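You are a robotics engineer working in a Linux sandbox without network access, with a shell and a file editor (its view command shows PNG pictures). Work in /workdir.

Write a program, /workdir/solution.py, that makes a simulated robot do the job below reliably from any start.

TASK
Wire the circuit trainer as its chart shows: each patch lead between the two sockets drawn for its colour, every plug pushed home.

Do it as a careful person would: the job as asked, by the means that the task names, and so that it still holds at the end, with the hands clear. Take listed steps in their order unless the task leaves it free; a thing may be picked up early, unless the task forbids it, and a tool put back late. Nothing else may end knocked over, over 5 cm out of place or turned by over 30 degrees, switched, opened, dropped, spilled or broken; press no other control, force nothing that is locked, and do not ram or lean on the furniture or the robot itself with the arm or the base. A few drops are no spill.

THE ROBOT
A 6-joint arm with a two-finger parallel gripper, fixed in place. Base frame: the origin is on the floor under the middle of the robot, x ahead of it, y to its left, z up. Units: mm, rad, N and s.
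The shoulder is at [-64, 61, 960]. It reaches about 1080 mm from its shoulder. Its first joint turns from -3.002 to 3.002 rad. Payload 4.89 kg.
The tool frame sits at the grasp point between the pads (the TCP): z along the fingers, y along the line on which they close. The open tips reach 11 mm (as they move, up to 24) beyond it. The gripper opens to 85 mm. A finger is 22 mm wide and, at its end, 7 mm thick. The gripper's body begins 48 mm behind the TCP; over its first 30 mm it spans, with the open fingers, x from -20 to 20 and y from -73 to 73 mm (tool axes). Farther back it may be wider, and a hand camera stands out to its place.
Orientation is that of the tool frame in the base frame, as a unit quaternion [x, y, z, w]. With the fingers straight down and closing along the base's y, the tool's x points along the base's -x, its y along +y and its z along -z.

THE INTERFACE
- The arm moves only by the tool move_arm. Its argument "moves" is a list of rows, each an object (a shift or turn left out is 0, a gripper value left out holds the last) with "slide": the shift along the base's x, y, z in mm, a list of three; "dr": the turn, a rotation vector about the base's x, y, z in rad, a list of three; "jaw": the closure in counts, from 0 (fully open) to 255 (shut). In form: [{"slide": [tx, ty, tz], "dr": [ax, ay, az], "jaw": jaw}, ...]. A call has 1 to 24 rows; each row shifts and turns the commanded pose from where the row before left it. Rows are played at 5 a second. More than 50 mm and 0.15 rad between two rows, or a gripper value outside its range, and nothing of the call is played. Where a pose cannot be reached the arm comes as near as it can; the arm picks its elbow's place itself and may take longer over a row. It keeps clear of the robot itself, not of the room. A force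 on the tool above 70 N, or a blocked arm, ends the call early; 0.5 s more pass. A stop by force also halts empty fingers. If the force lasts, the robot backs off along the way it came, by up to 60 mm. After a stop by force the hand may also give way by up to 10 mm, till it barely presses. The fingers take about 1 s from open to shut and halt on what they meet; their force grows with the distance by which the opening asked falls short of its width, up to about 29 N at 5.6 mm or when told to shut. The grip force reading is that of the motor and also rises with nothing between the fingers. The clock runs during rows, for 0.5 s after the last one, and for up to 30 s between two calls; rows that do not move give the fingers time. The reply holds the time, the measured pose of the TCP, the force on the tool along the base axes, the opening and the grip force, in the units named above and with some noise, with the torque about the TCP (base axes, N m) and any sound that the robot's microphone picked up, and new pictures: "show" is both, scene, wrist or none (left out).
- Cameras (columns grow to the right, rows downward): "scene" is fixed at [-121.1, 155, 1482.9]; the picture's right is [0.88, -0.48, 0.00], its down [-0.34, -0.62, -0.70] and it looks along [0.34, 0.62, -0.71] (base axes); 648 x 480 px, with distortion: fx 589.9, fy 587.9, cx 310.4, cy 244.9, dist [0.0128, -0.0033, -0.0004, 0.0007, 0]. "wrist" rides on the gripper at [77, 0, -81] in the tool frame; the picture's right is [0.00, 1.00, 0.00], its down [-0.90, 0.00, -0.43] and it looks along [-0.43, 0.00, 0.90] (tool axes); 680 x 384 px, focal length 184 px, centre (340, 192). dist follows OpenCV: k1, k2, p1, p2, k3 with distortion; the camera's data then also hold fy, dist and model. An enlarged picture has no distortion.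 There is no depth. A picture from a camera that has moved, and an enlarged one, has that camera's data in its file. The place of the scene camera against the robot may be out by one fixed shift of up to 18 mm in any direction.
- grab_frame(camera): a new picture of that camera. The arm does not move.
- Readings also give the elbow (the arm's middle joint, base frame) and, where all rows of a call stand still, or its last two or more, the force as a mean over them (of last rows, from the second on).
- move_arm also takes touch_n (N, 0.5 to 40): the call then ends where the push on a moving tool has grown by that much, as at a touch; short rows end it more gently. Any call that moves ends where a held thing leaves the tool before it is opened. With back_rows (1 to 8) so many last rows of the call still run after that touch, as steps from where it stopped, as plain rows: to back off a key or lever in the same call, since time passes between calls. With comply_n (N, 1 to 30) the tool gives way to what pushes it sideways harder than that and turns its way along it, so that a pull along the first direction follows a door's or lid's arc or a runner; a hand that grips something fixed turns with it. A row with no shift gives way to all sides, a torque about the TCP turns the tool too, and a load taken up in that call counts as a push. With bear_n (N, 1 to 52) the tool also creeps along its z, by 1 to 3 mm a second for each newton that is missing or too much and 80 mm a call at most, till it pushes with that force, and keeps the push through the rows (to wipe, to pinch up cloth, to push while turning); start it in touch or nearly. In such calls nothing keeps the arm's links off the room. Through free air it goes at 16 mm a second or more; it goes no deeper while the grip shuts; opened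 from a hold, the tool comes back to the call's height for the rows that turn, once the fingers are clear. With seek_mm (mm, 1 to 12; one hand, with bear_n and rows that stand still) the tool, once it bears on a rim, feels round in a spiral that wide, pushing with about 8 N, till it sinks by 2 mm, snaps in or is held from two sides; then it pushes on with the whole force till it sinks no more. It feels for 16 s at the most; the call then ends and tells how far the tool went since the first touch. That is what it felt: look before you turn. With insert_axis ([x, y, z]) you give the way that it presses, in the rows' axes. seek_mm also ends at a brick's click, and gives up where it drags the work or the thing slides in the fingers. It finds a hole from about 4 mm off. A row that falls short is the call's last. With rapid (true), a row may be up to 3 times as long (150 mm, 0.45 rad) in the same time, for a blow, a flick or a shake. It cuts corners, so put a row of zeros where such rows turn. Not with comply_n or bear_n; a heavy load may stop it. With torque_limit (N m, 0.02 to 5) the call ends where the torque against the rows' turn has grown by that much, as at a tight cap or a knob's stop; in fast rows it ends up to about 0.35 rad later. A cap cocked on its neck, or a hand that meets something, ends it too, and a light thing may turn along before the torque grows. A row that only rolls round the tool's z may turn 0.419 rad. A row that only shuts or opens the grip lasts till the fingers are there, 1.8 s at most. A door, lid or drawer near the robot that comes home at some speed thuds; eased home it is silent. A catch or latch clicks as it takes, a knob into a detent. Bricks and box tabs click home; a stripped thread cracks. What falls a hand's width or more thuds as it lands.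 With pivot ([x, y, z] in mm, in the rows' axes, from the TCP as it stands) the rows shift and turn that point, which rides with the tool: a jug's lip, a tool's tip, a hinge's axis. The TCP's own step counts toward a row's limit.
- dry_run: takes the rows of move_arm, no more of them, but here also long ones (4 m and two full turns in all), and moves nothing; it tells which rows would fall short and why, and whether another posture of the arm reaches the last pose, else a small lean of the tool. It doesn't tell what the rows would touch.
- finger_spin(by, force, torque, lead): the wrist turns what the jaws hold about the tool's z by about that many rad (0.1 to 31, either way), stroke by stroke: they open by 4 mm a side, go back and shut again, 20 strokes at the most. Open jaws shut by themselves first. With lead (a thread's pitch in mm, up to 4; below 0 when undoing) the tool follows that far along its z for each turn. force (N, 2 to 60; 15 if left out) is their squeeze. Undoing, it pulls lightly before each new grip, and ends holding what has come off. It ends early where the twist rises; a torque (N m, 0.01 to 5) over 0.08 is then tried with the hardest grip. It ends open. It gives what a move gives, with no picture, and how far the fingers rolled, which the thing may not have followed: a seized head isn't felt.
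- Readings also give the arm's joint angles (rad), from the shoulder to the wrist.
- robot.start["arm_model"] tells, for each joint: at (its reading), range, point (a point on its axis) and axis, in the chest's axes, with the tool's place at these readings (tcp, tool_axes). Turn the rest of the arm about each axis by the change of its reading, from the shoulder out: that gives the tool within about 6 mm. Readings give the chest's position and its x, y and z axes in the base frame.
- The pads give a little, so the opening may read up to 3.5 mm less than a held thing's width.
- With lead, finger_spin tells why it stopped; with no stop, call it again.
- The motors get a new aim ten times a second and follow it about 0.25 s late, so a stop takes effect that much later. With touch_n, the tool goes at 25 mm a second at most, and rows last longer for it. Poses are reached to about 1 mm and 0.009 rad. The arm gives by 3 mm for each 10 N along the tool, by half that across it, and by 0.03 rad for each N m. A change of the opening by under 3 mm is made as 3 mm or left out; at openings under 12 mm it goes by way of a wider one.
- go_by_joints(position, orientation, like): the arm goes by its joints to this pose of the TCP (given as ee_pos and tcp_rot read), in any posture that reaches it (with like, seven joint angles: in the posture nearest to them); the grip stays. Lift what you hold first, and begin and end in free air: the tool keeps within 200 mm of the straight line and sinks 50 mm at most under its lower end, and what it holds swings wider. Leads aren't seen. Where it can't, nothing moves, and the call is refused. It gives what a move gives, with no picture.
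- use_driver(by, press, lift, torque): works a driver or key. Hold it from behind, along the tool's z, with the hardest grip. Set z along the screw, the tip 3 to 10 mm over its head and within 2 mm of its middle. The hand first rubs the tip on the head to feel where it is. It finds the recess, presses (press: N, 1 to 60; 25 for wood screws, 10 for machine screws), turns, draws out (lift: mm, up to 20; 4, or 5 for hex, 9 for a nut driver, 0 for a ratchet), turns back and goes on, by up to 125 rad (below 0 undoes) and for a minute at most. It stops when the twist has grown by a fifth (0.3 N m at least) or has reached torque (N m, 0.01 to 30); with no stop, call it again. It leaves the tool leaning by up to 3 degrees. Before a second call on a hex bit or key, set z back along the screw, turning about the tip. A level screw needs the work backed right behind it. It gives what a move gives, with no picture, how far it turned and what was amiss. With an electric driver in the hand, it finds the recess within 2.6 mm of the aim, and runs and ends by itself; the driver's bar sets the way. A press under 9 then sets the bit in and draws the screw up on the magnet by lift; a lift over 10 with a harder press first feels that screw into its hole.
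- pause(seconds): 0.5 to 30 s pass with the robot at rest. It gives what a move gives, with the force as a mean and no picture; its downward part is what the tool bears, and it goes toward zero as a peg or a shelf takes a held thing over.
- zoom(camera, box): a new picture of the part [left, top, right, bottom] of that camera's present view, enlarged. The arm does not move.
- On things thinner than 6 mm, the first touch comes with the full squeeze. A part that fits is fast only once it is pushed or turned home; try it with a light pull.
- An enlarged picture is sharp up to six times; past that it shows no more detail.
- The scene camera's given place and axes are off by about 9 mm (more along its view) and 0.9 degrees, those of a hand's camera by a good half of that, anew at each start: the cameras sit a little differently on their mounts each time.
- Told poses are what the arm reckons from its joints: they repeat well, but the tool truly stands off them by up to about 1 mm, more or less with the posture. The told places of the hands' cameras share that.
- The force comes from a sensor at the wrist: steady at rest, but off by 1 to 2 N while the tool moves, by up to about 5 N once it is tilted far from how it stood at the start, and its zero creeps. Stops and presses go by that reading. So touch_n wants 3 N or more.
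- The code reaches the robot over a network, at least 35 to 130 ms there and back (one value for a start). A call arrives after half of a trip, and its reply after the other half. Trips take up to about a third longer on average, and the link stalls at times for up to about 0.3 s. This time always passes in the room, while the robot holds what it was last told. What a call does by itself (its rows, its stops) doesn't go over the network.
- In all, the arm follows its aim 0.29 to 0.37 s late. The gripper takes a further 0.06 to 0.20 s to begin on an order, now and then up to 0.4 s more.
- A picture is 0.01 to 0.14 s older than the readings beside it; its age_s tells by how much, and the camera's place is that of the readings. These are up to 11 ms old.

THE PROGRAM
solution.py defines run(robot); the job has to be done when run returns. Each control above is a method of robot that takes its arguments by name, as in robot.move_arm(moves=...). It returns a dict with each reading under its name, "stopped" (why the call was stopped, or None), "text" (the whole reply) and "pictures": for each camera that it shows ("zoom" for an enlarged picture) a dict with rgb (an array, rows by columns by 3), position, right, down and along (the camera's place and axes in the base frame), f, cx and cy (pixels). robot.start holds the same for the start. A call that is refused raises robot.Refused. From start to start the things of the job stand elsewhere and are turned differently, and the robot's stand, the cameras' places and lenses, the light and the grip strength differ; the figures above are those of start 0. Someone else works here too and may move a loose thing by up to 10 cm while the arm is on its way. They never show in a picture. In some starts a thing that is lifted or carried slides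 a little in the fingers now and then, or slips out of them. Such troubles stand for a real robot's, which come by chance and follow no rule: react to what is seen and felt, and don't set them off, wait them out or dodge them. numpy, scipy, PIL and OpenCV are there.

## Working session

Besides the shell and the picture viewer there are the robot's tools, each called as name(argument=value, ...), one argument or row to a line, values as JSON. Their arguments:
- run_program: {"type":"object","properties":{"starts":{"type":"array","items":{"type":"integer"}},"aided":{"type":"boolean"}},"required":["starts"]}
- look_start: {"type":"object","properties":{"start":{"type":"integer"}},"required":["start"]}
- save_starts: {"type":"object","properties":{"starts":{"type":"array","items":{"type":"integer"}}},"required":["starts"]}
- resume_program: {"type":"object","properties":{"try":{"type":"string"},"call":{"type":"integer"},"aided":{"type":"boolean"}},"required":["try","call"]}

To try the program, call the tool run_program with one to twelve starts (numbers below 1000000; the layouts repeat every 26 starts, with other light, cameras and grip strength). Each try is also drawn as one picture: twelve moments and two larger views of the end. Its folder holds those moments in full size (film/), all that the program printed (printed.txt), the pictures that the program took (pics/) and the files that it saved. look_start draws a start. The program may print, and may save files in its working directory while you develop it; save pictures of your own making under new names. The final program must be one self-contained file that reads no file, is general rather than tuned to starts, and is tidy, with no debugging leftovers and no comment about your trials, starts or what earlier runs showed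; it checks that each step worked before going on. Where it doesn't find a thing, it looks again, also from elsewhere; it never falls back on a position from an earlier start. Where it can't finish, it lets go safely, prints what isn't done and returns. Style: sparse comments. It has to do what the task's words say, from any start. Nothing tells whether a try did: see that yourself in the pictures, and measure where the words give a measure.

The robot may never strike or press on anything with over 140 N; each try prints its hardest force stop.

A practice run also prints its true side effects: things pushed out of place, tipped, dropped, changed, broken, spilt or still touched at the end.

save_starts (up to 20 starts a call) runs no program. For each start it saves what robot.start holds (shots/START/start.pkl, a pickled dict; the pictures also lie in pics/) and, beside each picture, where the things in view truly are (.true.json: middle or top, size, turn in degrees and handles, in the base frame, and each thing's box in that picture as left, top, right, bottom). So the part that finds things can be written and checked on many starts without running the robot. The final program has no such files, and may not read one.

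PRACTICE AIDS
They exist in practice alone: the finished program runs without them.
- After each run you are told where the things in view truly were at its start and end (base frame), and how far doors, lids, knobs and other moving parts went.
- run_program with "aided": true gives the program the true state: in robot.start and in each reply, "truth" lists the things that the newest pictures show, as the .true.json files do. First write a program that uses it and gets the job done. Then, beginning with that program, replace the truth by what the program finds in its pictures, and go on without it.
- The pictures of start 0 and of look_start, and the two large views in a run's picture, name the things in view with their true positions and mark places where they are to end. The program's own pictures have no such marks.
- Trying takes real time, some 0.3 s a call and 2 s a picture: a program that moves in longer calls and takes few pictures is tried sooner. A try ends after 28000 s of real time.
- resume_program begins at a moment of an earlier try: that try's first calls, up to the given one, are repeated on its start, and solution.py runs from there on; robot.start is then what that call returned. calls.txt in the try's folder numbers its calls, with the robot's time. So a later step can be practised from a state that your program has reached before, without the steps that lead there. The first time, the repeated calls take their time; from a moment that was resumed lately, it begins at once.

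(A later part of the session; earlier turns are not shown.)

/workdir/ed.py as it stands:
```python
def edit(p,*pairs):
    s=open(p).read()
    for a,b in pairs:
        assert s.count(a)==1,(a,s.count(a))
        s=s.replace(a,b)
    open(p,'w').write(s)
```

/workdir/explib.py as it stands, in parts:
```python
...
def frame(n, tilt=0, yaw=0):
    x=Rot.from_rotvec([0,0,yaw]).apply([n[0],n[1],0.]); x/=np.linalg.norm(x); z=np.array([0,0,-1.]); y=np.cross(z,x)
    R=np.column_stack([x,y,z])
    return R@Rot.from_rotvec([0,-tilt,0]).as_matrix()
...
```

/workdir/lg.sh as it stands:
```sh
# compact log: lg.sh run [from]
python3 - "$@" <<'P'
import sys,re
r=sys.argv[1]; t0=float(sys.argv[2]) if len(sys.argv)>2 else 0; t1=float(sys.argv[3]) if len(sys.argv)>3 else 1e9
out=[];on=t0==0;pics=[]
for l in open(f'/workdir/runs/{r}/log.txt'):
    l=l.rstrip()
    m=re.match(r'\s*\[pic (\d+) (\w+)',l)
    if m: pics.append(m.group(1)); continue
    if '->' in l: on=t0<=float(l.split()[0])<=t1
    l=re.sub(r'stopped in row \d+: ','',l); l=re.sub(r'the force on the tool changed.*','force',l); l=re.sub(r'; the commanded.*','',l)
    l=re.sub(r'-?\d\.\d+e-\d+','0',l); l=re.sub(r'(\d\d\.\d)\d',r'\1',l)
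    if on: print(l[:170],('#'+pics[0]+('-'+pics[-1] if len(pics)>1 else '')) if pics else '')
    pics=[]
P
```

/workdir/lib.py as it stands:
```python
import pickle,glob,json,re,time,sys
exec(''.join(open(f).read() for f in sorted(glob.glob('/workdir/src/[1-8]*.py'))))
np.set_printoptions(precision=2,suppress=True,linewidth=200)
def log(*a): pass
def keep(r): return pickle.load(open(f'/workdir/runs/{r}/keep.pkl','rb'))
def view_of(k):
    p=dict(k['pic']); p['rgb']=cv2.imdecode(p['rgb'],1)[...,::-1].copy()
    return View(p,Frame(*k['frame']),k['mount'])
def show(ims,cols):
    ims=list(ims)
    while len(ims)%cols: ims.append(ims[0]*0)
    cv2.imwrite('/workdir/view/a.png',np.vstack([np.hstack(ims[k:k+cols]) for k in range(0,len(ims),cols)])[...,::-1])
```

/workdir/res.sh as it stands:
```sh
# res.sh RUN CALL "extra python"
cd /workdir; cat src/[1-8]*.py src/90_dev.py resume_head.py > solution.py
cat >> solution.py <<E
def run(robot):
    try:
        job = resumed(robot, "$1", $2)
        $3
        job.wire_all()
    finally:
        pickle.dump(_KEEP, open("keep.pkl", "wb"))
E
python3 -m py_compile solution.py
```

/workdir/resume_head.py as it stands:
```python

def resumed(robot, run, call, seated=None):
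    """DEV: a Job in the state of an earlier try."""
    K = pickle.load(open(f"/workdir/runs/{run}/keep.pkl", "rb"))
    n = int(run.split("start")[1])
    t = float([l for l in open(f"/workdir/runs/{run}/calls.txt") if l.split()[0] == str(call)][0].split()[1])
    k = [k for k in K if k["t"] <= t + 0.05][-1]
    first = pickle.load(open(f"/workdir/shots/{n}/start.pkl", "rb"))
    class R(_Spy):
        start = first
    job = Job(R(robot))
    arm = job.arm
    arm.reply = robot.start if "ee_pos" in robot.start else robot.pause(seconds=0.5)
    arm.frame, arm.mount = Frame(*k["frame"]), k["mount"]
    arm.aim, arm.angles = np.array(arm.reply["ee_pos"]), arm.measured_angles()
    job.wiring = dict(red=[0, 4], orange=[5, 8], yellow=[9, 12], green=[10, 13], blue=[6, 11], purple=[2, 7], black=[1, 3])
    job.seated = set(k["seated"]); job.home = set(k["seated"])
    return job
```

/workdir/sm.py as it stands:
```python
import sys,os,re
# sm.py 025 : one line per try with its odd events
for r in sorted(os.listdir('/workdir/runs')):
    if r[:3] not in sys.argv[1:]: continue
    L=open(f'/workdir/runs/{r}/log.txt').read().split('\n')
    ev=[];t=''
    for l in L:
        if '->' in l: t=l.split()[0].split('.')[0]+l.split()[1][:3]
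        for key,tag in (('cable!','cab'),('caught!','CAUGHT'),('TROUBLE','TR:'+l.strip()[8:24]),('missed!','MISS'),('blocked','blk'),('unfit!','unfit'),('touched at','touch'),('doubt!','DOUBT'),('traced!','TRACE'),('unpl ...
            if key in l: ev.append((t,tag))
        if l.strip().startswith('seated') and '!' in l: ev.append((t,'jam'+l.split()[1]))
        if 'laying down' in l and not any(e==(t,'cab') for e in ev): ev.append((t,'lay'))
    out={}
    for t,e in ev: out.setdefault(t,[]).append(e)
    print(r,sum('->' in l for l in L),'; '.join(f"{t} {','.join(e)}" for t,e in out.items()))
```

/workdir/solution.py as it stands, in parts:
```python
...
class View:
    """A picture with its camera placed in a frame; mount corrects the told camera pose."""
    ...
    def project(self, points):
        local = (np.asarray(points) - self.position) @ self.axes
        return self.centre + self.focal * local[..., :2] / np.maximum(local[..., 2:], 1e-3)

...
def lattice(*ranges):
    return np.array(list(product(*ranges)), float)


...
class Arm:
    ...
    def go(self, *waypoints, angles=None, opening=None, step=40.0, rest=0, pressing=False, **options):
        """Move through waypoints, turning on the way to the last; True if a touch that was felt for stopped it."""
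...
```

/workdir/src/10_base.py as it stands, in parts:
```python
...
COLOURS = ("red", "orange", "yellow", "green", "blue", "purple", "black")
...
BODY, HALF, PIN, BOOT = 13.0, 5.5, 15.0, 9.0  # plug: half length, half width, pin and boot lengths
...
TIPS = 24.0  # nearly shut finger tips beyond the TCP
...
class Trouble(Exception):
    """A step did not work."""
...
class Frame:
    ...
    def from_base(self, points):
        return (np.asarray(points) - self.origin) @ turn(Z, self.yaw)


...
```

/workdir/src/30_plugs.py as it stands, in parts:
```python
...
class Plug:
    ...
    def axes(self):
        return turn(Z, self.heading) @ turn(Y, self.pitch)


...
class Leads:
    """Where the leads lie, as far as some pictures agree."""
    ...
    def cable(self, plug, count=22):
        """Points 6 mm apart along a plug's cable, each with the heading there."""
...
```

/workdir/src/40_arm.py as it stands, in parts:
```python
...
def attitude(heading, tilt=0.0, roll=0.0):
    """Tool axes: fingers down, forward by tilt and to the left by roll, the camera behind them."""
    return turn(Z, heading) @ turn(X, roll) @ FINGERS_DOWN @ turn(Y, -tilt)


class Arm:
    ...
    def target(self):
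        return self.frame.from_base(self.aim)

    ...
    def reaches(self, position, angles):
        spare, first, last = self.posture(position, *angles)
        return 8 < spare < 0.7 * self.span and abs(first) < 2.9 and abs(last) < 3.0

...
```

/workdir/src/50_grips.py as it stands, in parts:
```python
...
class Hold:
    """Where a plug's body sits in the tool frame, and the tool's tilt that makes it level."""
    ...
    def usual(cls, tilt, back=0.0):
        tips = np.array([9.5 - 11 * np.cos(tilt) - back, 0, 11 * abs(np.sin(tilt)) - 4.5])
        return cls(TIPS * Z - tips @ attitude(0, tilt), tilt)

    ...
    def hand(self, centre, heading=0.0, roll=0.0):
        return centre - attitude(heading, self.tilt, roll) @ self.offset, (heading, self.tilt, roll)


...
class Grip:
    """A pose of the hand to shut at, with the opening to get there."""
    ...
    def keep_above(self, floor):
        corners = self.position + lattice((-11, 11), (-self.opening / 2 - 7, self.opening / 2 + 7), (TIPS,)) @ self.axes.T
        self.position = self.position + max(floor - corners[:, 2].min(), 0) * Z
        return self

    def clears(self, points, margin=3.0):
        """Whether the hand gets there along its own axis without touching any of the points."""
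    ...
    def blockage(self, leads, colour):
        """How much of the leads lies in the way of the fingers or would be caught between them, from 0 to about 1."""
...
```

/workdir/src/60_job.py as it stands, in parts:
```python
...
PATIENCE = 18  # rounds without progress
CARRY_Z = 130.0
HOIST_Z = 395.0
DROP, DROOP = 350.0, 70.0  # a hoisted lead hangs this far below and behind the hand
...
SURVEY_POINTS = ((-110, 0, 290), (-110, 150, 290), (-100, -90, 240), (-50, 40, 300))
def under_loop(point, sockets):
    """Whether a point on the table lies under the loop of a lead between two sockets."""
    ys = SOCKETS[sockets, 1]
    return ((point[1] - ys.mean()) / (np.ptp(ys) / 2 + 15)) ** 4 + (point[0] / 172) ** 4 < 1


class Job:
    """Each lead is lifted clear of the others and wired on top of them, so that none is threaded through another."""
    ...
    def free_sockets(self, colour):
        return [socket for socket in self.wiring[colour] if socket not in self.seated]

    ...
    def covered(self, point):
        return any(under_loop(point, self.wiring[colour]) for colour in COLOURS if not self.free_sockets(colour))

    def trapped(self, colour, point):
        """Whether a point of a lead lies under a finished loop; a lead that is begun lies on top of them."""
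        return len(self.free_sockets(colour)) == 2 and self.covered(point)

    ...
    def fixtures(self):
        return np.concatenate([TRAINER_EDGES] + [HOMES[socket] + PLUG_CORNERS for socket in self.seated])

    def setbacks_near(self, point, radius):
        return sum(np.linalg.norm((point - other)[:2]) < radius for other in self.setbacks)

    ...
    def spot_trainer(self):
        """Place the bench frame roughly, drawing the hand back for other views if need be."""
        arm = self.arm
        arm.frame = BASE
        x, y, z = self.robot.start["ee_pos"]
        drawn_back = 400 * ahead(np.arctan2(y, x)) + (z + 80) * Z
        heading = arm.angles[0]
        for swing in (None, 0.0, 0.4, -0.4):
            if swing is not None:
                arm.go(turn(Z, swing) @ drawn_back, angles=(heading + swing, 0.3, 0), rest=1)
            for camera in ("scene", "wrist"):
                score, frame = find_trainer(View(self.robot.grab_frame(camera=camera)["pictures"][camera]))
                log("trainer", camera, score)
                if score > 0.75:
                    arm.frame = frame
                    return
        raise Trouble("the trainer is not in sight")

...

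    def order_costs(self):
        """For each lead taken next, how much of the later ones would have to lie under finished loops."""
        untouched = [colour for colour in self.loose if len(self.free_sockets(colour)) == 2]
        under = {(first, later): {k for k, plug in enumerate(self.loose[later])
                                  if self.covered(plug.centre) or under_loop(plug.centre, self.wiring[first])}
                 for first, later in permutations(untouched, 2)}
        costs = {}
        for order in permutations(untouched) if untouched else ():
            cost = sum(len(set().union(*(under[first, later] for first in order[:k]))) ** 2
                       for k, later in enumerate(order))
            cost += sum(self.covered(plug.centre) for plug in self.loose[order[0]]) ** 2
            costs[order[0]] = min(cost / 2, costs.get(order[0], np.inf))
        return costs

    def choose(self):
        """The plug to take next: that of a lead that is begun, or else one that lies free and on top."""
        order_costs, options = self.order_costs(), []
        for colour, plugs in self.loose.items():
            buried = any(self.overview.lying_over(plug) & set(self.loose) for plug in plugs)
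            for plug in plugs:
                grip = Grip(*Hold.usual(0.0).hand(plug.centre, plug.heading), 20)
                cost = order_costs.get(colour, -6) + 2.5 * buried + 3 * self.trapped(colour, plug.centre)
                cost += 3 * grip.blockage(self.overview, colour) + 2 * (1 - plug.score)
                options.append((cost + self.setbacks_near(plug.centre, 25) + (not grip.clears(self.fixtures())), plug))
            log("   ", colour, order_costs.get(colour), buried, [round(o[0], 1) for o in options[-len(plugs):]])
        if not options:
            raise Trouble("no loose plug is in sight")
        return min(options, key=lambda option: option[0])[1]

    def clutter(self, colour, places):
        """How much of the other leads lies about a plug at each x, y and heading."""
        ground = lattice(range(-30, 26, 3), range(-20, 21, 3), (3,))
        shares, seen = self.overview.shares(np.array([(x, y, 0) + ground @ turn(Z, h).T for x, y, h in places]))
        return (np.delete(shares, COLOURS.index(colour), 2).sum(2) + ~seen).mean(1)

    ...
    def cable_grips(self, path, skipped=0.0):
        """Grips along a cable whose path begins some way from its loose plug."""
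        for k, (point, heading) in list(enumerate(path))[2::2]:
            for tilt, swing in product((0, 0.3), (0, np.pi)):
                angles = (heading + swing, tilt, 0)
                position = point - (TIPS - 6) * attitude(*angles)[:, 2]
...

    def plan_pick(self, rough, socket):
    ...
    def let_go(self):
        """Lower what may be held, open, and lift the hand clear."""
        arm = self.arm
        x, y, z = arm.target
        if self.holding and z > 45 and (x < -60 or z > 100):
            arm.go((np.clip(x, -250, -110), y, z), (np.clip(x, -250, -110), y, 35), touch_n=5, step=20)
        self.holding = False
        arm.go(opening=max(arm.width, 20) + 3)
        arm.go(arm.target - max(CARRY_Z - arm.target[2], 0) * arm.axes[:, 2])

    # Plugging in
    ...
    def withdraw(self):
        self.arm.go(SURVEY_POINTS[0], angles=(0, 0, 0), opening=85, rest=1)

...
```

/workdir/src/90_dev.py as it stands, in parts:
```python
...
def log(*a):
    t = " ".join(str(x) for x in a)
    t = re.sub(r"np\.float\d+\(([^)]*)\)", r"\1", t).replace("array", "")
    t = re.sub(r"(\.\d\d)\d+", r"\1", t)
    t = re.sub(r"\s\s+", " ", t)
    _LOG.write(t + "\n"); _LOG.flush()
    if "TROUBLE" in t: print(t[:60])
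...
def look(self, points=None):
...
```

```bash
cd /workdir && cat src/[1-8]*.py src/90_dev.py resume_head.py > solution.py && cat >> solution.py <<'E'
def run(robot):
    try:
        job = resumed(robot, "025_start75", 471)
        arm = job.arm
        def snap(name):
            arm.look(arm.position + lattice((-110, 110), (-110, 110), (-30,)))
            cam = View(robot.grab_frame(camera="scene")["pictures"]["scene"], arm.frame)
            u, v = cam.project(arm.position - 30 * Z)
            z = robot.zoom(camera="scene", box=[int(u - 64), int(v - 48), int(u + 64), int(v + 48)])["pictures"]["zoom"]
            cv2.imwrite(f"s_{name}.png", z["rgb"][..., ::-1])
            log(name, arm.position, arm.force, arm.width, arm.reply["stopped"])
        snap("a")
        x, y, z = arm.target
        arm.go((x, y, 35), touch_n=5, step=20); snap("b")
        arm.go(opening=23); snap("c")
        arm.go((x, y, 220), touch_n=6, step=20); snap("d")
    finally:
        pickle.dump(_KEEP, open("keep.pkl", "wb"))
E
```

```text
(no output)
```

resume_program(
  try="025_start75",
  call=471,
)

```text
start 75: the program ran to its end; ended at 814 s after 15 calls; force stops 0; side effects: tr blue is still touched; picture: runs/027_start75/film.png
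truly, at the start (base frame, mm): red patch lead middle [324.0, -530.0, 742.0]; red patch plug middle [426.0, -558.0, 745.0], turned -114.0 degrees; red patch plug middle [410.0, -592.0, 745.0], turned -114.0 degrees; orange patch lead middle [497.0, -335.0, 742.0]; orange patch plug middle [589.0, -388.0, 745.0], turned -130.0 degrees; orange patch plug middle [565.0, -417.0, 745.0], turned -130.0 degrees; yellow patch lead middle [428.0, -439.0, 743.0]; yellow patch plug middle [534.0, -448.0, 745.0], turned -110.0 degrees; yellow patch plug middle [522.0, -489.0, 745.0], turned -104.0 degrees; green patch lead middle [736.0, -191.0, 742.0]; green patch plug middle [770.0, -292.0, 745.0], turned -171.0 degrees; green patch plug middle [733.0, -297.0, 745.0], turned -171.0 degrees; blue patch lead middle [192.0, -543.0, 742.0]; blue patch plug middle [297.0, -552.0, 745.0], turned -105.0 degrees; blue patch plug middle [287.0, -589.0, 745.0], turned -105.0 degrees; purple patch lead middle [415.0, -435.0, 745.0]
truly, at the end (base frame, mm): red patch lead middle [604.0, -332.0, 772.0]; red patch plug middle [623.0, -445.0, 780.0], turned -22.0 degrees; red patch plug middle [721.0, -346.0, 780.0], turned -135.0 degrees; orange patch lead middle [496.0, -431.0, 761.0]; orange patch plug middle [600.0, -467.0, 780.0], turned -135.0 degrees; orange patch plug middle [524.0, -543.0, 780.0], turned -136.0 degrees; yellow patch lead middle [401.0, -546.0, 806.0]; yellow patch plug middle [424.0, -642.0, 780.0], turned 45.0 degrees; yellow patch plug middle [501.0, -566.0, 780.0], turned -135.0 degrees; green patch lead middle [373.0, -560.0, 766.0]; green patch plug middle [402.0, -665.0, 780.0], turned -135.0 degrees; green patch plug middle [474.0, -593.0, 780.0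], turned 55.0 degrees; blue patch lead middle [473.0, -487.0, 819.0]; blue patch plug middle [451.0, -615.0, 780.0], turned -47.0 degrees; blue patch plug middle [572.0, -494.0, 781.0], turned -134.0 degrees; purple patch lead middle [473.0, -431.0, 757.0]
```

```bash
cd /workdir && R=$(ls runs | tail -1); echo $R; sh lg.sh $R; python3 - $R <<'P'
import sys
from lib import *
r=sys.argv[1]; K=keep(r); ims=[]
for k,n in zip(K,'abcd'):
    if n=='b': continue
    ims+=[view_of(k).rgb, cv2.resize(cv2.imread(f'runs/{r}/s_{n}.png')[...,::-1],(512,384))]
cv2.imwrite('view/a.png',np.vstack([np.hstack(ims[k:k+2]) for k in range(0,6,2)])[...,::-1])
P
```

```text
027_start75
a [-120.2 -22.6 128.6] [ 4.74 -2.9 -5. ] 2.9 force #0
b [-121.5 -22.2 36.4] [ 0.28 -0.57 0. ] 2.9 None #1
c [-121.8 -21.4 36.7] [-0.23 -0.56 0.11] 22.9 None #2
d [-119.9 -21.3 135.2] [ 2.83 -0.57 -3. ] 23.2 force #3
```

View /workdir/view/a.png

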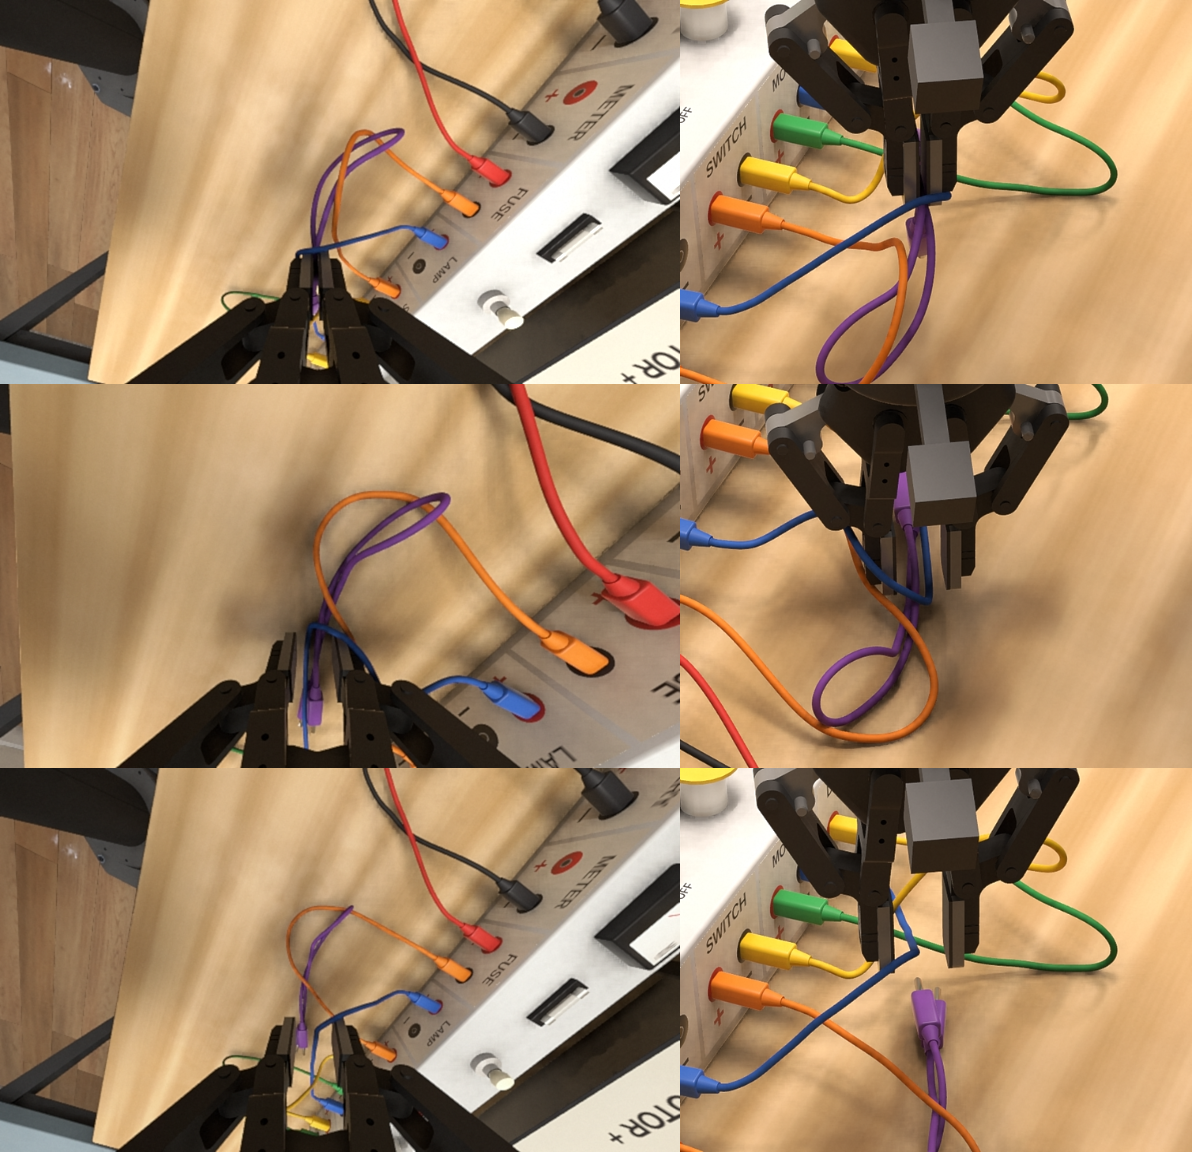

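```bash
cd /workdir && cat src/[1-8]*.py src/90_dev.py resume_head.py > solution.py && cat >> solution.py <<'E'
def run(robot):
    try:
        job = resumed(robot, "025_start75", 471)
        arm = job.arm
        def snap(name):
            cam = View(robot.grab_frame(camera="scene")["pictures"]["scene"], arm.frame)
            u, v = cam.project(arm.position - 10 * Z)
            z = robot.zoom(camera="scene", box=[int(u - 64), int(v - 48), int(u + 64), int(v + 48)])["pictures"]["zoom"]
            cv2.imwrite(f"s_{name}.png", z["rgb"][..., ::-1])
            log(name, arm.position, arm.force, arm.width, arm.reply["stopped"])
        x, y, z = arm.target
        arm.go((x, y, 35), touch_n=5, step=20)
        arm.go(opening=23)
        arm.go((x, y, 220), touch_n=6, step=20)
        h = arm.angles[0] - arm.frame.yaw
        for k, (twist, opening) in enumerate(((0, 85), (0.9, 40), (-0.9, 85))):
            arm.go((x, y, 100), touch_n=6, step=20)
            arm.go(opening=opening, angles=(h + twist, 0, 0), rest=2, touch_n=6); snap(f"{k}a")
            stopped = arm.go((x, y, 220), touch_n=6, step=20); snap(f"{k}b")
            if not stopped: break
    finally:
        pickle.dump(_KEEP, open("keep.pkl", "wb"))
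E
```

```text
(no output)
```

resume_program(
  try="025_start75",
  call=471,
)

```text
start 75: the program ran to its end; ended at 831 s after 17 calls; force stops 0; side effects: none; picture: runs/028_start75/film.png
truly, at the start (base frame, mm): red patch lead middle [324.0, -530.0, 742.0]; red patch plug middle [426.0, -558.0, 745.0], turned -114.0 degrees; red patch plug middle [410.0, -592.0, 745.0], turned -114.0 degrees; orange patch lead middle [497.0, -335.0, 742.0]; orange patch plug middle [589.0, -388.0, 745.0], turned -130.0 degrees; orange patch plug middle [565.0, -417.0, 745.0], turned -130.0 degrees; yellow patch lead middle [428.0, -439.0, 743.0]; yellow patch plug middle [534.0, -448.0, 745.0], turned -110.0 degrees; yellow patch plug middle [522.0, -489.0, 745.0], turned -104.0 degrees; green patch lead middle [736.0, -191.0, 742.0]; green patch plug middle [770.0, -292.0, 745.0], turned -171.0 degrees; green patch plug middle [733.0, -297.0, 745.0], turned -171.0 degrees; blue patch lead middle [192.0, -543.0, 742.0]; blue patch plug middle [297.0, -552.0, 745.0], turned -105.0 degrees; blue patch plug middle [287.0, -589.0, 745.0], turned -105.0 degrees; purple patch lead middle [415.0, -435.0, 745.0]
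truly, at the end (base frame, mm): red patch lead middle [604.0, -332.0, 772.0]; red patch plug middle [623.0, -445.0, 780.0], turned -22.0 degrees; red patch plug middle [721.0, -346.0, 780.0], turned -135.0 degrees; orange patch lead middle [499.0, -429.0, 761.0]; orange patch plug middle [600.0, -467.0, 780.0], turned -135.0 degrees; orange patch plug middle [523.0, -543.0, 780.0], turned -135.0 degrees; yellow patch lead middle [392.0, -543.0, 789.0]; yellow patch plug middle [424.0, -642.0, 780.0], turned 45.0 degrees; yellow patch plug middle [501.0, -566.0, 780.0], turned -135.0 degrees; green patch lead middle [374.0, -560.0, 766.0]; green patch plug middle [402.0, -665.0, 780.0], turned -135.0 degrees; green patch plug middle [474.0, -593.0, 780.0], turned 55.0 degrees; blue patch lead middle [467.0, -486.0, 791.0]; blue patch plug middle [451.0, -615.0, 780.0], turned 35.0 degrees; blue patch plug middle [572.0, -493.0, 780.0], turned -135.0 degrees; purple patch lead middle [477.0, -425.0, 757.0]
```

```bash
cd /workdir && R=$(ls runs | tail -1); echo $R; sh lg.sh $R; python3 - $R <<'P'
import sys,glob
from lib import *
r=sys.argv[1]
show([cv2.resize(cv2.imread(f)[...,::-1],(448,336)) for f in sorted(glob.glob(f'runs/{r}/s_*.png'))],2)
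P
```

```text
028_start75
0a [-121.2 -22.6 100.3] [-0.34 -0.58 -0.35] 85.1 None 
0b [-121.1 -24.1 143.9] [ 1.27 -3.54 -3.4 ] 84.8 force 
1a [-119.5 -20.5 100.9] [ 0.57 -0.73 -0.86] 39.6 None 
1b [-120.0 -23.2 219.3] [ 0. -0.57 -0.7 ] 39.6 None 
```

View /workdir/view/a.png

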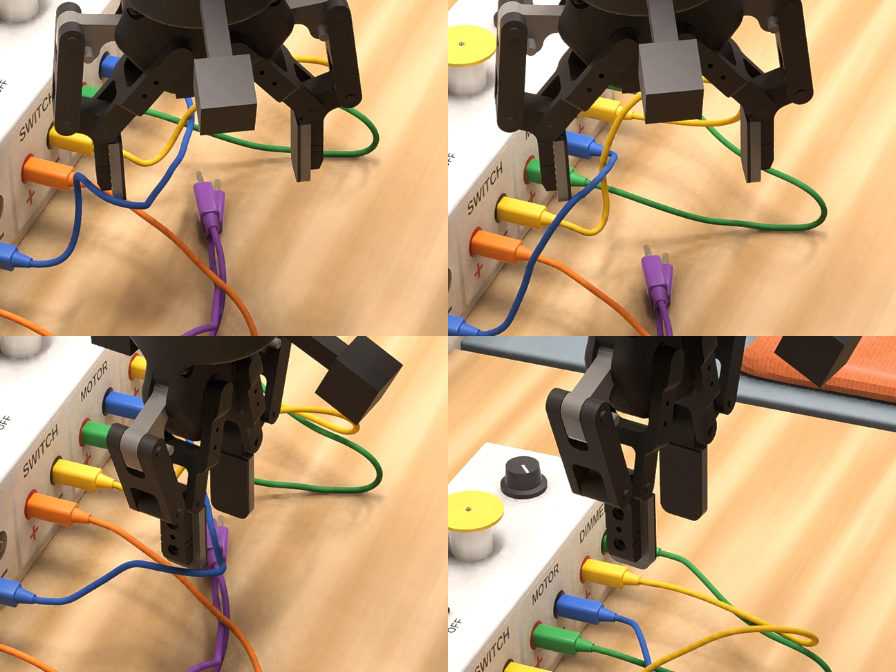

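```bash
cd /workdir && python3 - <<'P'
from ed import edit
s=open('src/60_job.py').read()
a=s.index('    def order_costs(self):'); b=s.index('    def clutter(self')
s=s[:a]+'''    def order_costs(self):
        """For each lead taken next, the least trouble to come from leads under loops or under each other."""
        untouched = [colour for colour in self.loose if len(self.free_sockets(colour)) == 2]
        over = {colour: set().union(*map(self.overview.lying_over, self.loose[colour])) for colour in untouched}
        under = {(first, later): {k for k, plug in enumerate(self.loose[later]) if self.covered(plug.centre)
                                  or first != later and under_loop(plug.centre, self.wiring[first])}
                 for first, later in product(untouched, repeat=2)}
        costs = {}
        for order in permutations(untouched) if untouched else ():
            cost = sum((0, 1, 7)[len(set().union(*(under[first, later] for first in order[:k + 1])))]
                       + 2 * bool(over[later] & set(order[k:])) for k, later in enumerate(order))
            costs[order[0]] = min(cost, costs.get(order[0], np.inf))
        return {colour: cost - min(costs.values()) for colour, cost in costs.items()}

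    def choose(self):
        """The plug to take next: that of a lead that is begun, or else one that lies free and on top."""
        order_costs, options = self.order_costs(), []
        for colour, plugs in self.loose.items():
            for plug in plugs:
                grip = Grip(*Hold.usual(0.0).hand(plug.centre, plug.heading), 20)
                cost = order_costs.get(colour, -7) + 3 * self.trapped(colour, plug.centre)
                cost += 3 * grip.blockage(self.overview, colour) + 2 * (1 - plug.score)
                options.append((cost + self.setbacks_near(plug.centre, 25) + (not grip.clears(self.fixtures())), plug))
            log("   ", colour, order_costs.get(colour), [round(o[0], 1) for o in options[-len(plugs):]])
        if not options:
            raise Trouble("no loose plug is in sight")
        return min(options, key=lambda option: option[0])[1]

'''+s[b:]
open('src/60_job.py','w').write(s)
edit('src/60_job.py',("CARRY_Z = 130.0\nHOIST_Z = 395.0","CARRY_Z, CLEAR_Z, HOIST_Z = 130.0, 190.0, 395.0"),
('''        arm.go(arm.target - max(CARRY_Z - arm.target[2], 0) * arm.axes[:, 2])
''','''        arm.go(arm.target - max(CARRY_Z - arm.target[2], 0) * arm.axes[:, 2], touch_n=6, step=20)

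    def rise(self):
        """Lift the empty hand above the loops, twisting free of a lead that it has hooked."""
        arm = self.arm
        heading = arm.angles[0] - arm.frame.yaw
        for twist in (0.9, -0.9, 1.6, -1.6):
            x, y, z = arm.target
            spots = np.linspace((x, y, CLEAR_Z), (-110, 0, CLEAR_Z), 12)
            spot = next((spot for spot in spots if arm.reaches(spot, arm.angles - arm.frame.yaw * X)), spots[-1])
            if z > CLEAR_Z - 5 or not arm.go(spot, touch_n=6, step=20):
                return
            log("  hooked!", arm.position, arm.force)
            arm.go((min(x, -90), y, 100), touch_n=6, step=20)
            arm.go(angles=(heading + twist, 0, 0), opening=40, touch_n=6)
'''),
('''        arm = self.arm
        arm.go(position, angles=(0, 0, 0), opening=24, rest=1)
''','''        arm = self.arm
        self.rise()
        arm.go(position, angles=(0, 0, 0), opening=24, rest=1)
'''),
('''        self.arm.go(SURVEY_POINTS[0], angles=(0, 0, 0), opening=85, rest=1)''','''        self.rise()
        self.arm.go(SURVEY_POINTS[0], angles=(0, 0, 0), opening=85, rest=1)'''))
P
sed -i "s/('unplug!','UNPLUG')/('unplug!','UNPLUG'),('hooked!','HOOKED')/" sm.py
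cat > t15.py <<'P'
from lib import *
import os
from multiprocessing import Pool
def one(r):
    K=keep(r); S=[k for k in K if k['who']=='survey'][:2]
    if not S: return r
    job=Job.__new__(Job); job.seated=set(); job.setbacks=[]
    job.wiring=dict(red=[0, 4], orange=[5, 8], yellow=[9, 12], green=[10, 13], blue=[6, 11], purple=[2, 7], black=[1, 3])
    job.overview=Leads([view_of(k) for k in S],set())
    job.loose={c:p[:2] for c,p in job.overview.plugs(COLOURS).items() if p}
    out=[]
    while job.loose:
        p=job.choose(); c=p.colour
        n=sum(job.covered(q.centre) for q in job.loose[c]); over=set().union(*map(job.overview.lying_over,job.loose[c]))&set(job.loose)
        out.append(c[:3]+'*'*n+('/'+','.join(o[:3] for o in over) if over else ''))
        job.seated|=set(job.wiring[c]); del job.loose[c]
    return r+' '+' '.join(out)
if __name__=='__main__':
    rs=[r for r in sorted(os.listdir('runs')) if r[:3] in('020','021','025')]
    with Pool(2) as p: print('\n'.join(p.map(one,rs)))
P
time python3 t15.py
```

```text
020_start33 bla red yel ora* blu gre pur**
020_start38
020_start39 ora bla red pur* blu gre* yel**
020_start40
020_start44 bla red yel* pur gre blu ora**
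020_start47 bla/ora red gre yel* pur blu ora**
020_start49 ora bla red gre pur*/yel blu yel**
020_start50 bla red yel ora* pur* blu gre
021_start32 bla red yel ora gre blu pur**
021_start37 bla ora pur* red/blu blu gre* yel**
021_start38 ora bla red gre pur* blu* yel**
021_start40 bla/gre red yel ora* gre pur* blu*
021_start42 ora bla/gre red gre pur* blu* yel**
021_start45 bla red yel ora* gre pur* blu
021_start51
021_start55 bla red yel/ora ora* gre pur* blu
025_start51 bla ora pur red gre blu yel**
025_start53 ora bla red gre pur* blu* yel**
025_start56 bla red yel pur blu gre* ora**
025_start57 ora bla red pur gre* blu yel**
025_start60 ora bla pur* red blu gre* yel**
025_start61 ora bla pur* blu red* gre yel**
025_start67 bla red yel* pur blu* gre ora**
025_start69 ora bla pur* red gre* blu yel**
025_start72 bla red yel pur* blu gre* ora**
025_start74 ora pur bla red gre blu yel**
025_start75 ora bla red gre pur*/yel blu yel**
025_start77 bla ora red pur gre blu yel**
real	0m31.370s
user	0m52.832s
sys	0m1.663s
```

```bash
cd /workdir && cat > t16.py <<'P'
from lib import *
import os
# bench frame and first-seen plugs per layout
L={}
for r in sorted(os.listdir('runs')):
    if r[:3] not in('017','020','021','025'): continue
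    n=int(r.split('start')[1])%26
    if n in L: continue
    S=[k for k in keep(r) if k['who']=='survey'][:2]
    if not S: continue
    ov=Leads([view_of(k) for k in S],set())
    P=ov.plugs(COLOURS)
    L[n]=(S[0]['frame'],{c:[(p.centre,p.heading,ov.cable(p)) for p in P[c][:2]] for c in COLOURS})
pickle.dump(L,open('/tmp/layouts.pkl','wb'))
for n in sorted(L):
    f=Frame(*L[n][0]); print(n,f.from_base([0,0,740])[:2].round(),[(p[0][:2].round().tolist(),round(p[1],1)) for p in L[n][1]['blue']],[(p[0][:2].round().tolist()) for p in L[n][1]['green']][:1])
P
python3 t16.py
```

```text
0 [-510.  611.] [([-148.0, -256.0], np.float64(-0.3)), ([-134.0, -222.0], np.float64(-0.4))] [[-152.0, 200.0]]
1 [-510.  560.] [([-78.0, -258.0], np.float64(0.3)), ([-86.0, -222.0], np.float64(0.2))] [[-94.0, 268.0]]
2 [-561.  560.] [([-72.0, -230.0], np.float64(-0.5)), ([-80.0, -266.0], np.float64(-0.5))] [[-46.0, 218.0]]
3 [-510.  559.] [([-166.0, -244.0], np.float64(-0.0)), ([-170.0, -206.0], np.float64(0.1))] [[-184.0, 208.0]]
4 [-459.  610.] [([-168.0, -234.0], np.float64(0.5)), ([-148.0, -266.0], np.float64(0.5))] [[-60.0, 208.0]]
5 [-510.  561.] [([-110.0, -288.0], np.float64(0.3)), ([-124.0, -252.0], np.float64(0.3))] [[-150.0, 260.0]]
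6 [-509.  610.] [([-118.0, -284.0], np.float64(0.2)), ([-126.0, -246.0], np.float64(0.2))] [[-114.0, 290.0]]
7 [-410.  659.] [([-96.0, -236.0], np.float64(0.3)), ([-84.0, -272.0], np.float64(0.3))] [[-82.0, 312.0]]
8 [-459.  659.] [([-72.0, -270.0], np.float64(-0.6)), ([-52.0, -238.0], np.float64(-0.6))] [[-132.0, 216.0]]
9 [-610.  610.] [([-74.0, -164.0], np.float64(-0.3)), ([-82.0, -202.0], np.float64(-0.3))] [[-112.0, 280.0]]
10 [-461.  610.] [([-82.0, -246.0], np.float64(-0.5)), ([-64.0, -212.0], np.float64(-0.5))] [[-44.0, 274.0]]
11 [-510.  611.] [([-100.0, -250.0], np.float64(-0.3)), ([-104.0, -212.0], np.float64(-0.3))] [[-128.0, 232.0]]
12 [-460.  610.] [([-164.0, -210.0], np.float64(-0.3)), ([-176.0, -246.0], np.float64(-0.3))] [[-50.0, 282.0]]
13 [-510.  560.] [([-170.0, -242.0], np.float64(-0.1)), ([-168.0, -204.0], np.float64(-0.1))] [[-138.0, 252.0]]
14 [-511.  608.] [([-50.0, -224.0], np.float64(-0.0)), ([-48.0, -262.0], np.float64(-0.0))] [[-38.0, 276.0]]
15 [-460.  610.] [([-76.0, -206.0], np.float64(-0.4)), ([-84.0, -240.0], np.float64(-0.4))] [[-160.0, 218.0]]
16 [-461.  610.] [([-86.0, -276.0], np.float64(-0.2)), ([-84.0, -236.0], np.float64(-0.1))] [[-108.0, 280.0]]
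17 [-560.  510.] [([-66.0, -300.0], np.float64(-0.6)), ([-46.0, -268.0], np.float64(-0.6))] [[-100.0, 254.0]]
18 [-510.  560.] [([-60.0, -248.0], np.float64(-0.3)), ([-52.0, -292.0], np.float64(-0.3))] [[-46.0, 308.0]]
19 [-510.  610.] [([-86.0, -282.0], np.float64(-0.3)), ([-74.0, -246.0], np.float64(-0.3))] [[-68.0, 266.0]]
20 [-511.  609.] [([-124.0, -262.0], np.float64(-0.2)), ([-118.0, -226.0], np.float64(-0.2))] [[-82.0, 266.0]]
21 [-560.  558.] [([-30.0, -312.0], np.float64(-0.4)), ([-16.0, -276.0], np.float64(-0.4))] [[-82.0, 242.0]]
22 [-459.  661.] [([-94.0, -292.0], np.float64(0.4)), ([-110.0, -258.0], np.float64(0.4))] [[-64.0, 308.0]]
23 [-759.  -40.] [([-148.0, -258.0], np.float64(0.5)), ([-166.0, -226.0], np.float64(0.4))] [[-38.0, 274.0]]
24 [-510.  629.] [([-62.0, -202.0], np.float64(-0.3)), ([-54.0, -164.0], np.float64(-0.3))] [[-12.0, 366.0]]
25 [-560.  611.] [([-126.0, -246.0], np.float64(-0.3)), ([-132.0, -284.0], np.float64(-0.3))] [[-112.0, 252.0]]
```

```bash
cd /workdir && python3 - <<'P'
from ed import edit
edit('src/60_job.py',('''        for k, (point, heading) in list(enumerate(path))[2::2]:
            for tilt, swing in product((0, 0.3), (0, np.pi)):
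                angles = (heading + swing, tilt, 0)
                position = point - (TIPS - 6) * attitude(*angles)[:, 2]
                yield Grip(position, angles, 15, 1.9 + 0.04 * k + tilt + 0.1 * swing, point,
                           BODY + BOOT + skipped + 6 * (k + 1), swing).keep_above(0.5)
''','''        leans = [(0, 0), (0.3, 0)]
        if self.idle > 2:  # askew, the hand can lean out farther
            leans += [(0.55, 0.7), (0.55, -0.7)]
        for k, (point, heading) in list(enumerate(path))[2::2]:
            for (tilt, skew), swing in product(leans, (0, np.pi)):
                angles = (heading + swing + skew, tilt, 0)
                position = point - (TIPS - 6) * attitude(*angles)[:, 2]
                cost = 1.9 + 0.04 * k + tilt + 4 * abs(skew) + 0.1 * swing
                tail = BODY + BOOT + skipped + 6 * (k + 1)
                yield Grip(position, angles, 15 + 30 * abs(skew), cost, point, tail, swing).keep_above(0.5)
'''))
P
awk '$2>628 && $2<636' runs/025_start74/calls.txt | tr '\n' ';'
```

```text
349 628.9 s move_arm;350 629.0 s zoom;351 630.8 s move_arm;352 632.1 s move_arm;353 632.2 s zoom;354 634.5 s move_arm;355 634.6 s zoom;356 634.8 s zoom;
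```

save_starts(
  starts=[74],
)

```text
shots/74: start.pkl, pics/000_scene.true.json, pics/000_wrist.true.json
```

```bash
cd /workdir && sh res.sh 025_start74 353 "job.idle = 3"
```

```text
(no output)
```

resume_program(
  try="025_start74",
  call=353,
)

```text
start 74: the program ran to its end; ended at 1047 s after 225 calls; force stops 0; side effects: none; picture: runs/030_start74/film.png
truly, at the start (base frame, mm): red patch lead middle [431.0, 755.0, 742.0]; red patch plug middle [336.0, 803.0, 746.0], turned 53.0 degrees; red patch plug middle [359.0, 833.0, 745.0], turned 53.0 degrees; orange patch lead middle [218.0, 558.0, 742.0]; orange patch plug middle [148.0, 637.0, 745.0], turned 31.0 degrees; orange patch plug middle [180.0, 657.0, 745.0], turned 31.0 degrees; yellow patch lead middle [310.0, 701.0, 742.0]; yellow patch plug middle [204.0, 711.0, 745.0], turned 74.0 degrees; yellow patch plug middle [215.0, 747.0, 745.0], turned 74.0 degrees; green patch lead middle [40.0, 460.0, 742.0]; green patch plug middle [-35.0, 535.0, 745.0], turned 35.0 degrees; green patch plug middle [-4.0, 557.0, 745.0], turned 35.0 degrees; blue patch lead middle [498.0, 882.0, 742.0]; blue patch plug middle [394.0, 899.0, 745.0], turned 71.0 degrees; blue patch plug middle [406.0, 935.0, 745.0], turned 71.0 degrees; purple patch lead middle [327.0, 772.0, 744.0]
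truly, at the end (base frame, mm): red patch lead middle [102.0, 614.0, 770.0]; red patch plug middle [84.0, 727.0, 780.0], turned -147.0 degrees; red patch plug middle [-15.0, 628.0, 780.0], turned 45.0 degrees; orange patch lead middle [204.0, 720.0, 765.0]; orange patch plug middle [183.0, 826.0, 780.0], turned 45.0 degrees; orange patch plug middle [107.0, 750.0, 780.0], turned 48.0 degrees; yellow patch lead middle [303.0, 826.0, 764.0]; yellow patch plug middle [282.0, 925.0, 780.0], turned -136.0 degrees; yellow patch plug middle [206.0, 849.0, 780.0], turned 45.0 degrees; green patch lead middle [334.0, 840.0, 757.0]; green patch plug middle [305.0, 948.0, 780.0], turned 45.0 degrees; green patch plug middle [233.0, 876.0, 780.0], turned 45.0 degrees; blue patch lead middle [259.0, 776.0, 761.0]; blue patch plug middle [134.0, 777.0, 780.0], turned 50.0 degrees; blue patch plug middle [255.0, 898.0, 780.0], turned -135.0 degrees; purple patch lead middle [156.0, 675.0, 768.0]
All leads are wired as the chart shows, and every plug is home.
```

```bash
cd /workdir && R=$(ls runs | tail -1); echo $R; sh lg.sh $R | grep -v "check .* -0\| check .* 0.0" | head -32
```

```text
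030_start74
 doubt! 10 1.0 #0-1
 yellow 0 [6.2, 7.0] 
 blue 0 [3.5, 2.1] 
643.6 blue -> 6 [ -96. -294. 5.5] 0.43 0.96 
 plug [ -93.7 -292. 5.5 ] 0.44 0.0 0.79 grip [-65.1 -24.5 21.2] [4.39 0.55 0. ] 36.0 6.12 0.01 cable! #3-5
 there 0.56 #6
 gripped 2.1 29.4 [-0.92 -1.96 -0.17] [0.05 0.15 0.54] 
 laying down! 
 lay down at -194.0 -246.7 1.12 from [-130.6 -291.7 130. ] [-112. -260. 5.5] 
 yellow 0 [5.7, 6.3] #7-8
 blue 0 [3.4, 1.5] 
690.6 blue -> 6 [-158. -262. 5.5] 0.78 0.98 
 plug [-158.7 -261.5 5.5 ] 0.84 0.0 0.78 grip [-1.69 -0.5 22. ] [ 0.85 0. -0.15] 23 1.61 0.03 #9-11
 there 0.99 #12
 gripped 11.1 29.3 [ 0.05 -0.64 1.31] [ 0.24 -0.37 0.85] 
 land at (-209.2, 137.0) 
 in hand [ 0.75 -0.37 0.52] 0 1.29 #13
 in hand [ 1.08 -0.53 0.75] 0 1.18 #14-15
 entered [-10.0 0.17 -0.32] [-4.88 0.22 0.7 ] 
 pushed [ 0.25 0.16 -0.22] [-16.6 2.69 1.42] 
 held gap -0.0 #16
 seated -0.25 #17
 yellow 0 [5.2, 6.6] #18-19
 blue None [-6.1] 
763.3 blue -> 11 [-212. 118. 5.5] 1.65 0.98 
 plug [-212.5 118.5 6. ] 1.68 0.0 0.83 grip [ 0.55 -4.93 20.8] [1.68 0.15 0. ] 23 0.30 0.01 #20-22
 there 1.0 #23
 gripped 11.1 29.9 [-0.01 -0.87 -0.14] [-0.89 -0.42 -0.53] 
 in hand [ 1.23 -0.82 0.67] 0 1.38 #24
 in hand [ 1.46 -0.6 0.37] -0.57 1.15 #25-26
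 entered [-10.1 -0.61 1.24] [-5.3 0.64 0. ] 
 pushed [-0.08 -0.7 1.34] [-15.5 4.54 2.81] 
```

```bash
cd /workdir && sh lg.sh 021_start40 585 880 | grep -v "^ \(red\|blue\|green\|yellow\|orange\|black\|purple\) " | cut -c1-140; sh lg.sh 025_start69 0 90 | tail -22; sh lg.sh 025_start69 715 760 | grep -v "^ \(red\|blue\|green\|yellow\|orange\|black\|purple\) "
```

```text
591.9 purple -> 2 [-148. 90. 5.5] 0.52 0.99 
 plug [-149.5 89. 9.25] 0.49 -0.13 0.92 grip [-7.09 -3.86 20.1] [0.5 0.3 0. ] 23 0.27 0.00 #111-113
 there 0.99 #114
 again! 15.6 
 gripped 15.3 28.3 [ 0.27 -1.19 1.61] [ 0.31 -0.27 0.07] 
 laying down! 
 lay down at -194.0 93.0 1.12 from [-149.5 78.0 130. ] [-13. -16. 40.5] 
630.8 purple -> 2 [-194. 94. 5.5] 1.04 0.99 
 plug [-195. 93. 9.5] 1.03 -0.2 0.89 grip [-5.73 -9.65 19.6] [1.03 0.45 0. ] 23 0.45 0.00 #117-119
 there 0.99 #120
 again! 15.6 
 gripped 15.6 28.2 [-0.47 -0.33 1.35] [ 0.18 -0.85 -0.5 ] 
 laying down! 
 lay down at -180.0 49.6 1.12 from [-191.8 64.6 130. ] [-13. -16. 40.5] 
 STOP the held thing left the tool 
 TROUBLE the lead slipped out 
669.7 purple -> 2 [-172. 110. 5.5] 0.87 0.96 
 plug [-172.2 110. 8.75] 0.88 -0.16 0.90 grip [-5.06 -6.18 19.7] [0.89 0.3 0. ] 23 0.29 0.00 #123-125
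 there 0.99 #126
 again! 15.6 
 gripped 15.6 28.8 [-0.08 -0.2 0.99] [0.68 0.59 0.04] 
 laying down! 
 lay down at -166.0 62.3 1.12 from [-166.6 92.3 130. ] [-13. -16. 40.5] 
708.6 purple -> 2 [-168. 62. 5.5] 0.87 0.93 
 plug [-167. 63.7 9.25] 0.91 -0.2 0.92 grip [-6.89 -8.86 19.6] [0.91 0.45 0. ] 23 0.42 0.00 #129-131
 there 0.99 #132
 again! 15.6 
 gripped 15.6 28.9 [-0.4 -0.83 1.4 ] [-0.58 0.24 0.35] 
 laying down! 
 lay down at -194.0 37.7 1.12 from [-167.2 37.7 130. ] [-13. -16. 40.5] 
747.9 purple -> 2 [-196. 42. 5.5] 1.13 0.99 
 plug [-194.7 39.5 9. ] 1.00 -0.15 0.91 grip [-4.27 -6.8 19.9 ] [1.01 0.3 0. ] 23 0.36 0.01 #135-137
 there 0.99 #138
 again! 15.6 
 gripped 15.6 28.7 [-0.03 -0.25 1.21] [-0.28 0.02 0.64] 
 laying down! 
 lay down at -236.0 20.1 1.5 from [-186.8 20.1 130. ] [-13. -16. 40.5] 
788.7 purple -> 2 [-238. 24. 5.5] 1.48 0.99 
 plug [-235.7 20. 7.5 ] 1.34 -0.02 0.82 grip [-1.09 -4.8 20.5] [1.35 0.15 0. ] 23 0.21 0.01 #141-143
 there 0.99 #144
 again! 15.6 
 gripped 15.6 28.7 [ 0.4 -0.27 1.09] [-0.6 -0.38 0.57] 
 laying down! 
 lay down at -208.0 -7.08 1.12 from [-218.5 7.92 130. ] [-13. -16. 40.5] 
828.5 purple -> 2 [-222. 6. 5.5] 1.39 0.95 
 plug [-219.2 5.75 9. ] 1.22 -0.13 0.87 grip [-2.76 -7.58 20.0] [1.22 0.3 0. ] 23 0.30 0.00 #147-149
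 there 0.99 #150
 again! 15.6 
 gripped 15.6 28.7 [-0.06 0.13 1.04] [ 0.94 -0.78 0.09] 
 laying down! 
 lay down at -194.0 -15.7 1.5 from [-207.0 -15.7 130. ] [-13. -16. 40.5] 
868.9 purple -> 2 [-200. -14. 5.5] 1.48 0.94 
 plug [-197. -12.7 9. ] 1.33 -0.2 0.90 grip [ -2.63 -10.9 19.6] [1.33 0.45 0. ] 23 0.52 0.01 #153-155
 there 0.99 #156
 gripped 10.9 28.1 [-0.6 0.51 1.26] [ 0.54 -0.54 -0.9 ] 
 in hand [0. 0.53 0. ] -2.29 1.12 #157
 in hand [0.13 0.75 0.17] -2.00 1.15 #158-159
 entered [-8.05 -0.1 -0.31] [-1.98 0.42 -3.2 ] 
 pushed [ 0.29 0.06 -0.31] [-21.9 1.59 3.79] 
 held gap -0.25 #160
 seated -0.0 #161
 land at (-218.2, 102.7) 
 in hand [ 0.24 -0.3 0.22] 0.57 1.42 #14
 in hand [-0.39 -0.52 1. ] -0.57 1.17 #15-16
 blocked [-12.3 0.05 1.68] [-0.3 -0.1 0.7] 
 blocked [-11.7 0.05 1.48] [-1.4 0.5 3. ] 
 missed! [-11.7 0.05 1.48] [-1.4 0.5 3. ] 
 STOP it sank and bears again, or is held from two sides 
 sought [-6.09 -0.24 2.28] [-6.11 1.04 1.99] it sank and bears again, or is held from two sides 
 entered [-6.09 0. 0. ] [-6.11 1.04 1.99] 
 pushed [-4.99 -0.4 0.2 ] [-33.0 6.12 5.14] 
 held gap 5.0 #17
 seated 6.25 ! #18
 check 8 6.0 #19
 pushed [ 0.79 -0.09 0.14] [-21.3 4.08 5.07] 
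 check 8 -0.5 #20
 red 3.0 False [4.2, 5.4] #21-22
 orange None False [-5.9] 
 yellow 2.5 True [6.3, 7.1] 
 green 2.5 False [3.5, 4.5] 
 blue 5.0 False [6.3, 7.7] 
 purple 3.0 True [7.5, 7.9] 
 black 1.0 False [2.2, 2.8] 
719.7 yellow -> 9 [-186. 52. 5.5] 0.95 0.92 
 plug [-186.7 50.2 6.25] 0.97 0.0 0.81 grip [-2.8 -4.1 20.8] [0.97 0.15 0. ] 23 0.10 0.00 #132-134
 there 0.99 #135
 gripped 11.2 32.5 [-0.33 -0.5 0.52] [ 0.01 -0.04 -0.61] 
 land at (-196.3, -222.3) 
 in hand [ 0.66 -0.22 -0.4 ] -2.57 1.46 #136
 in hand [-0.25 -0.45 0.81] -4.01 1.15 #137-138
 blocked [-14.0 0.1 0.84] [-0.5 1.4 2.2] 
 blocked [-13.7 0.1 1.04] [-1.3 1.4 2. ] 
 missed! [-13.7 0.1 1.04] [-1.3 1.4 2. ] 
 STOP it sank and bears again, or is held from two sides 
 sought [-5.95 0.41 2.44] [-5.84 0.78 2.16] it sank and bears again, or is held from two sides 
 entered [-5.95 0. 0. ] [-5.84 0.78 2.16] 
 pushed [-4.85 -0.3 0.1 ] [-33.1 6.01 4.64] 
 held gap 4.75 #139
 seated 5.25 ! #140
 check 9 5.25 #141
 pushed [ 0.91 0.31 -0.06] [-20.3 3.19 1.49] 
 check 9 -0.75 #142
```

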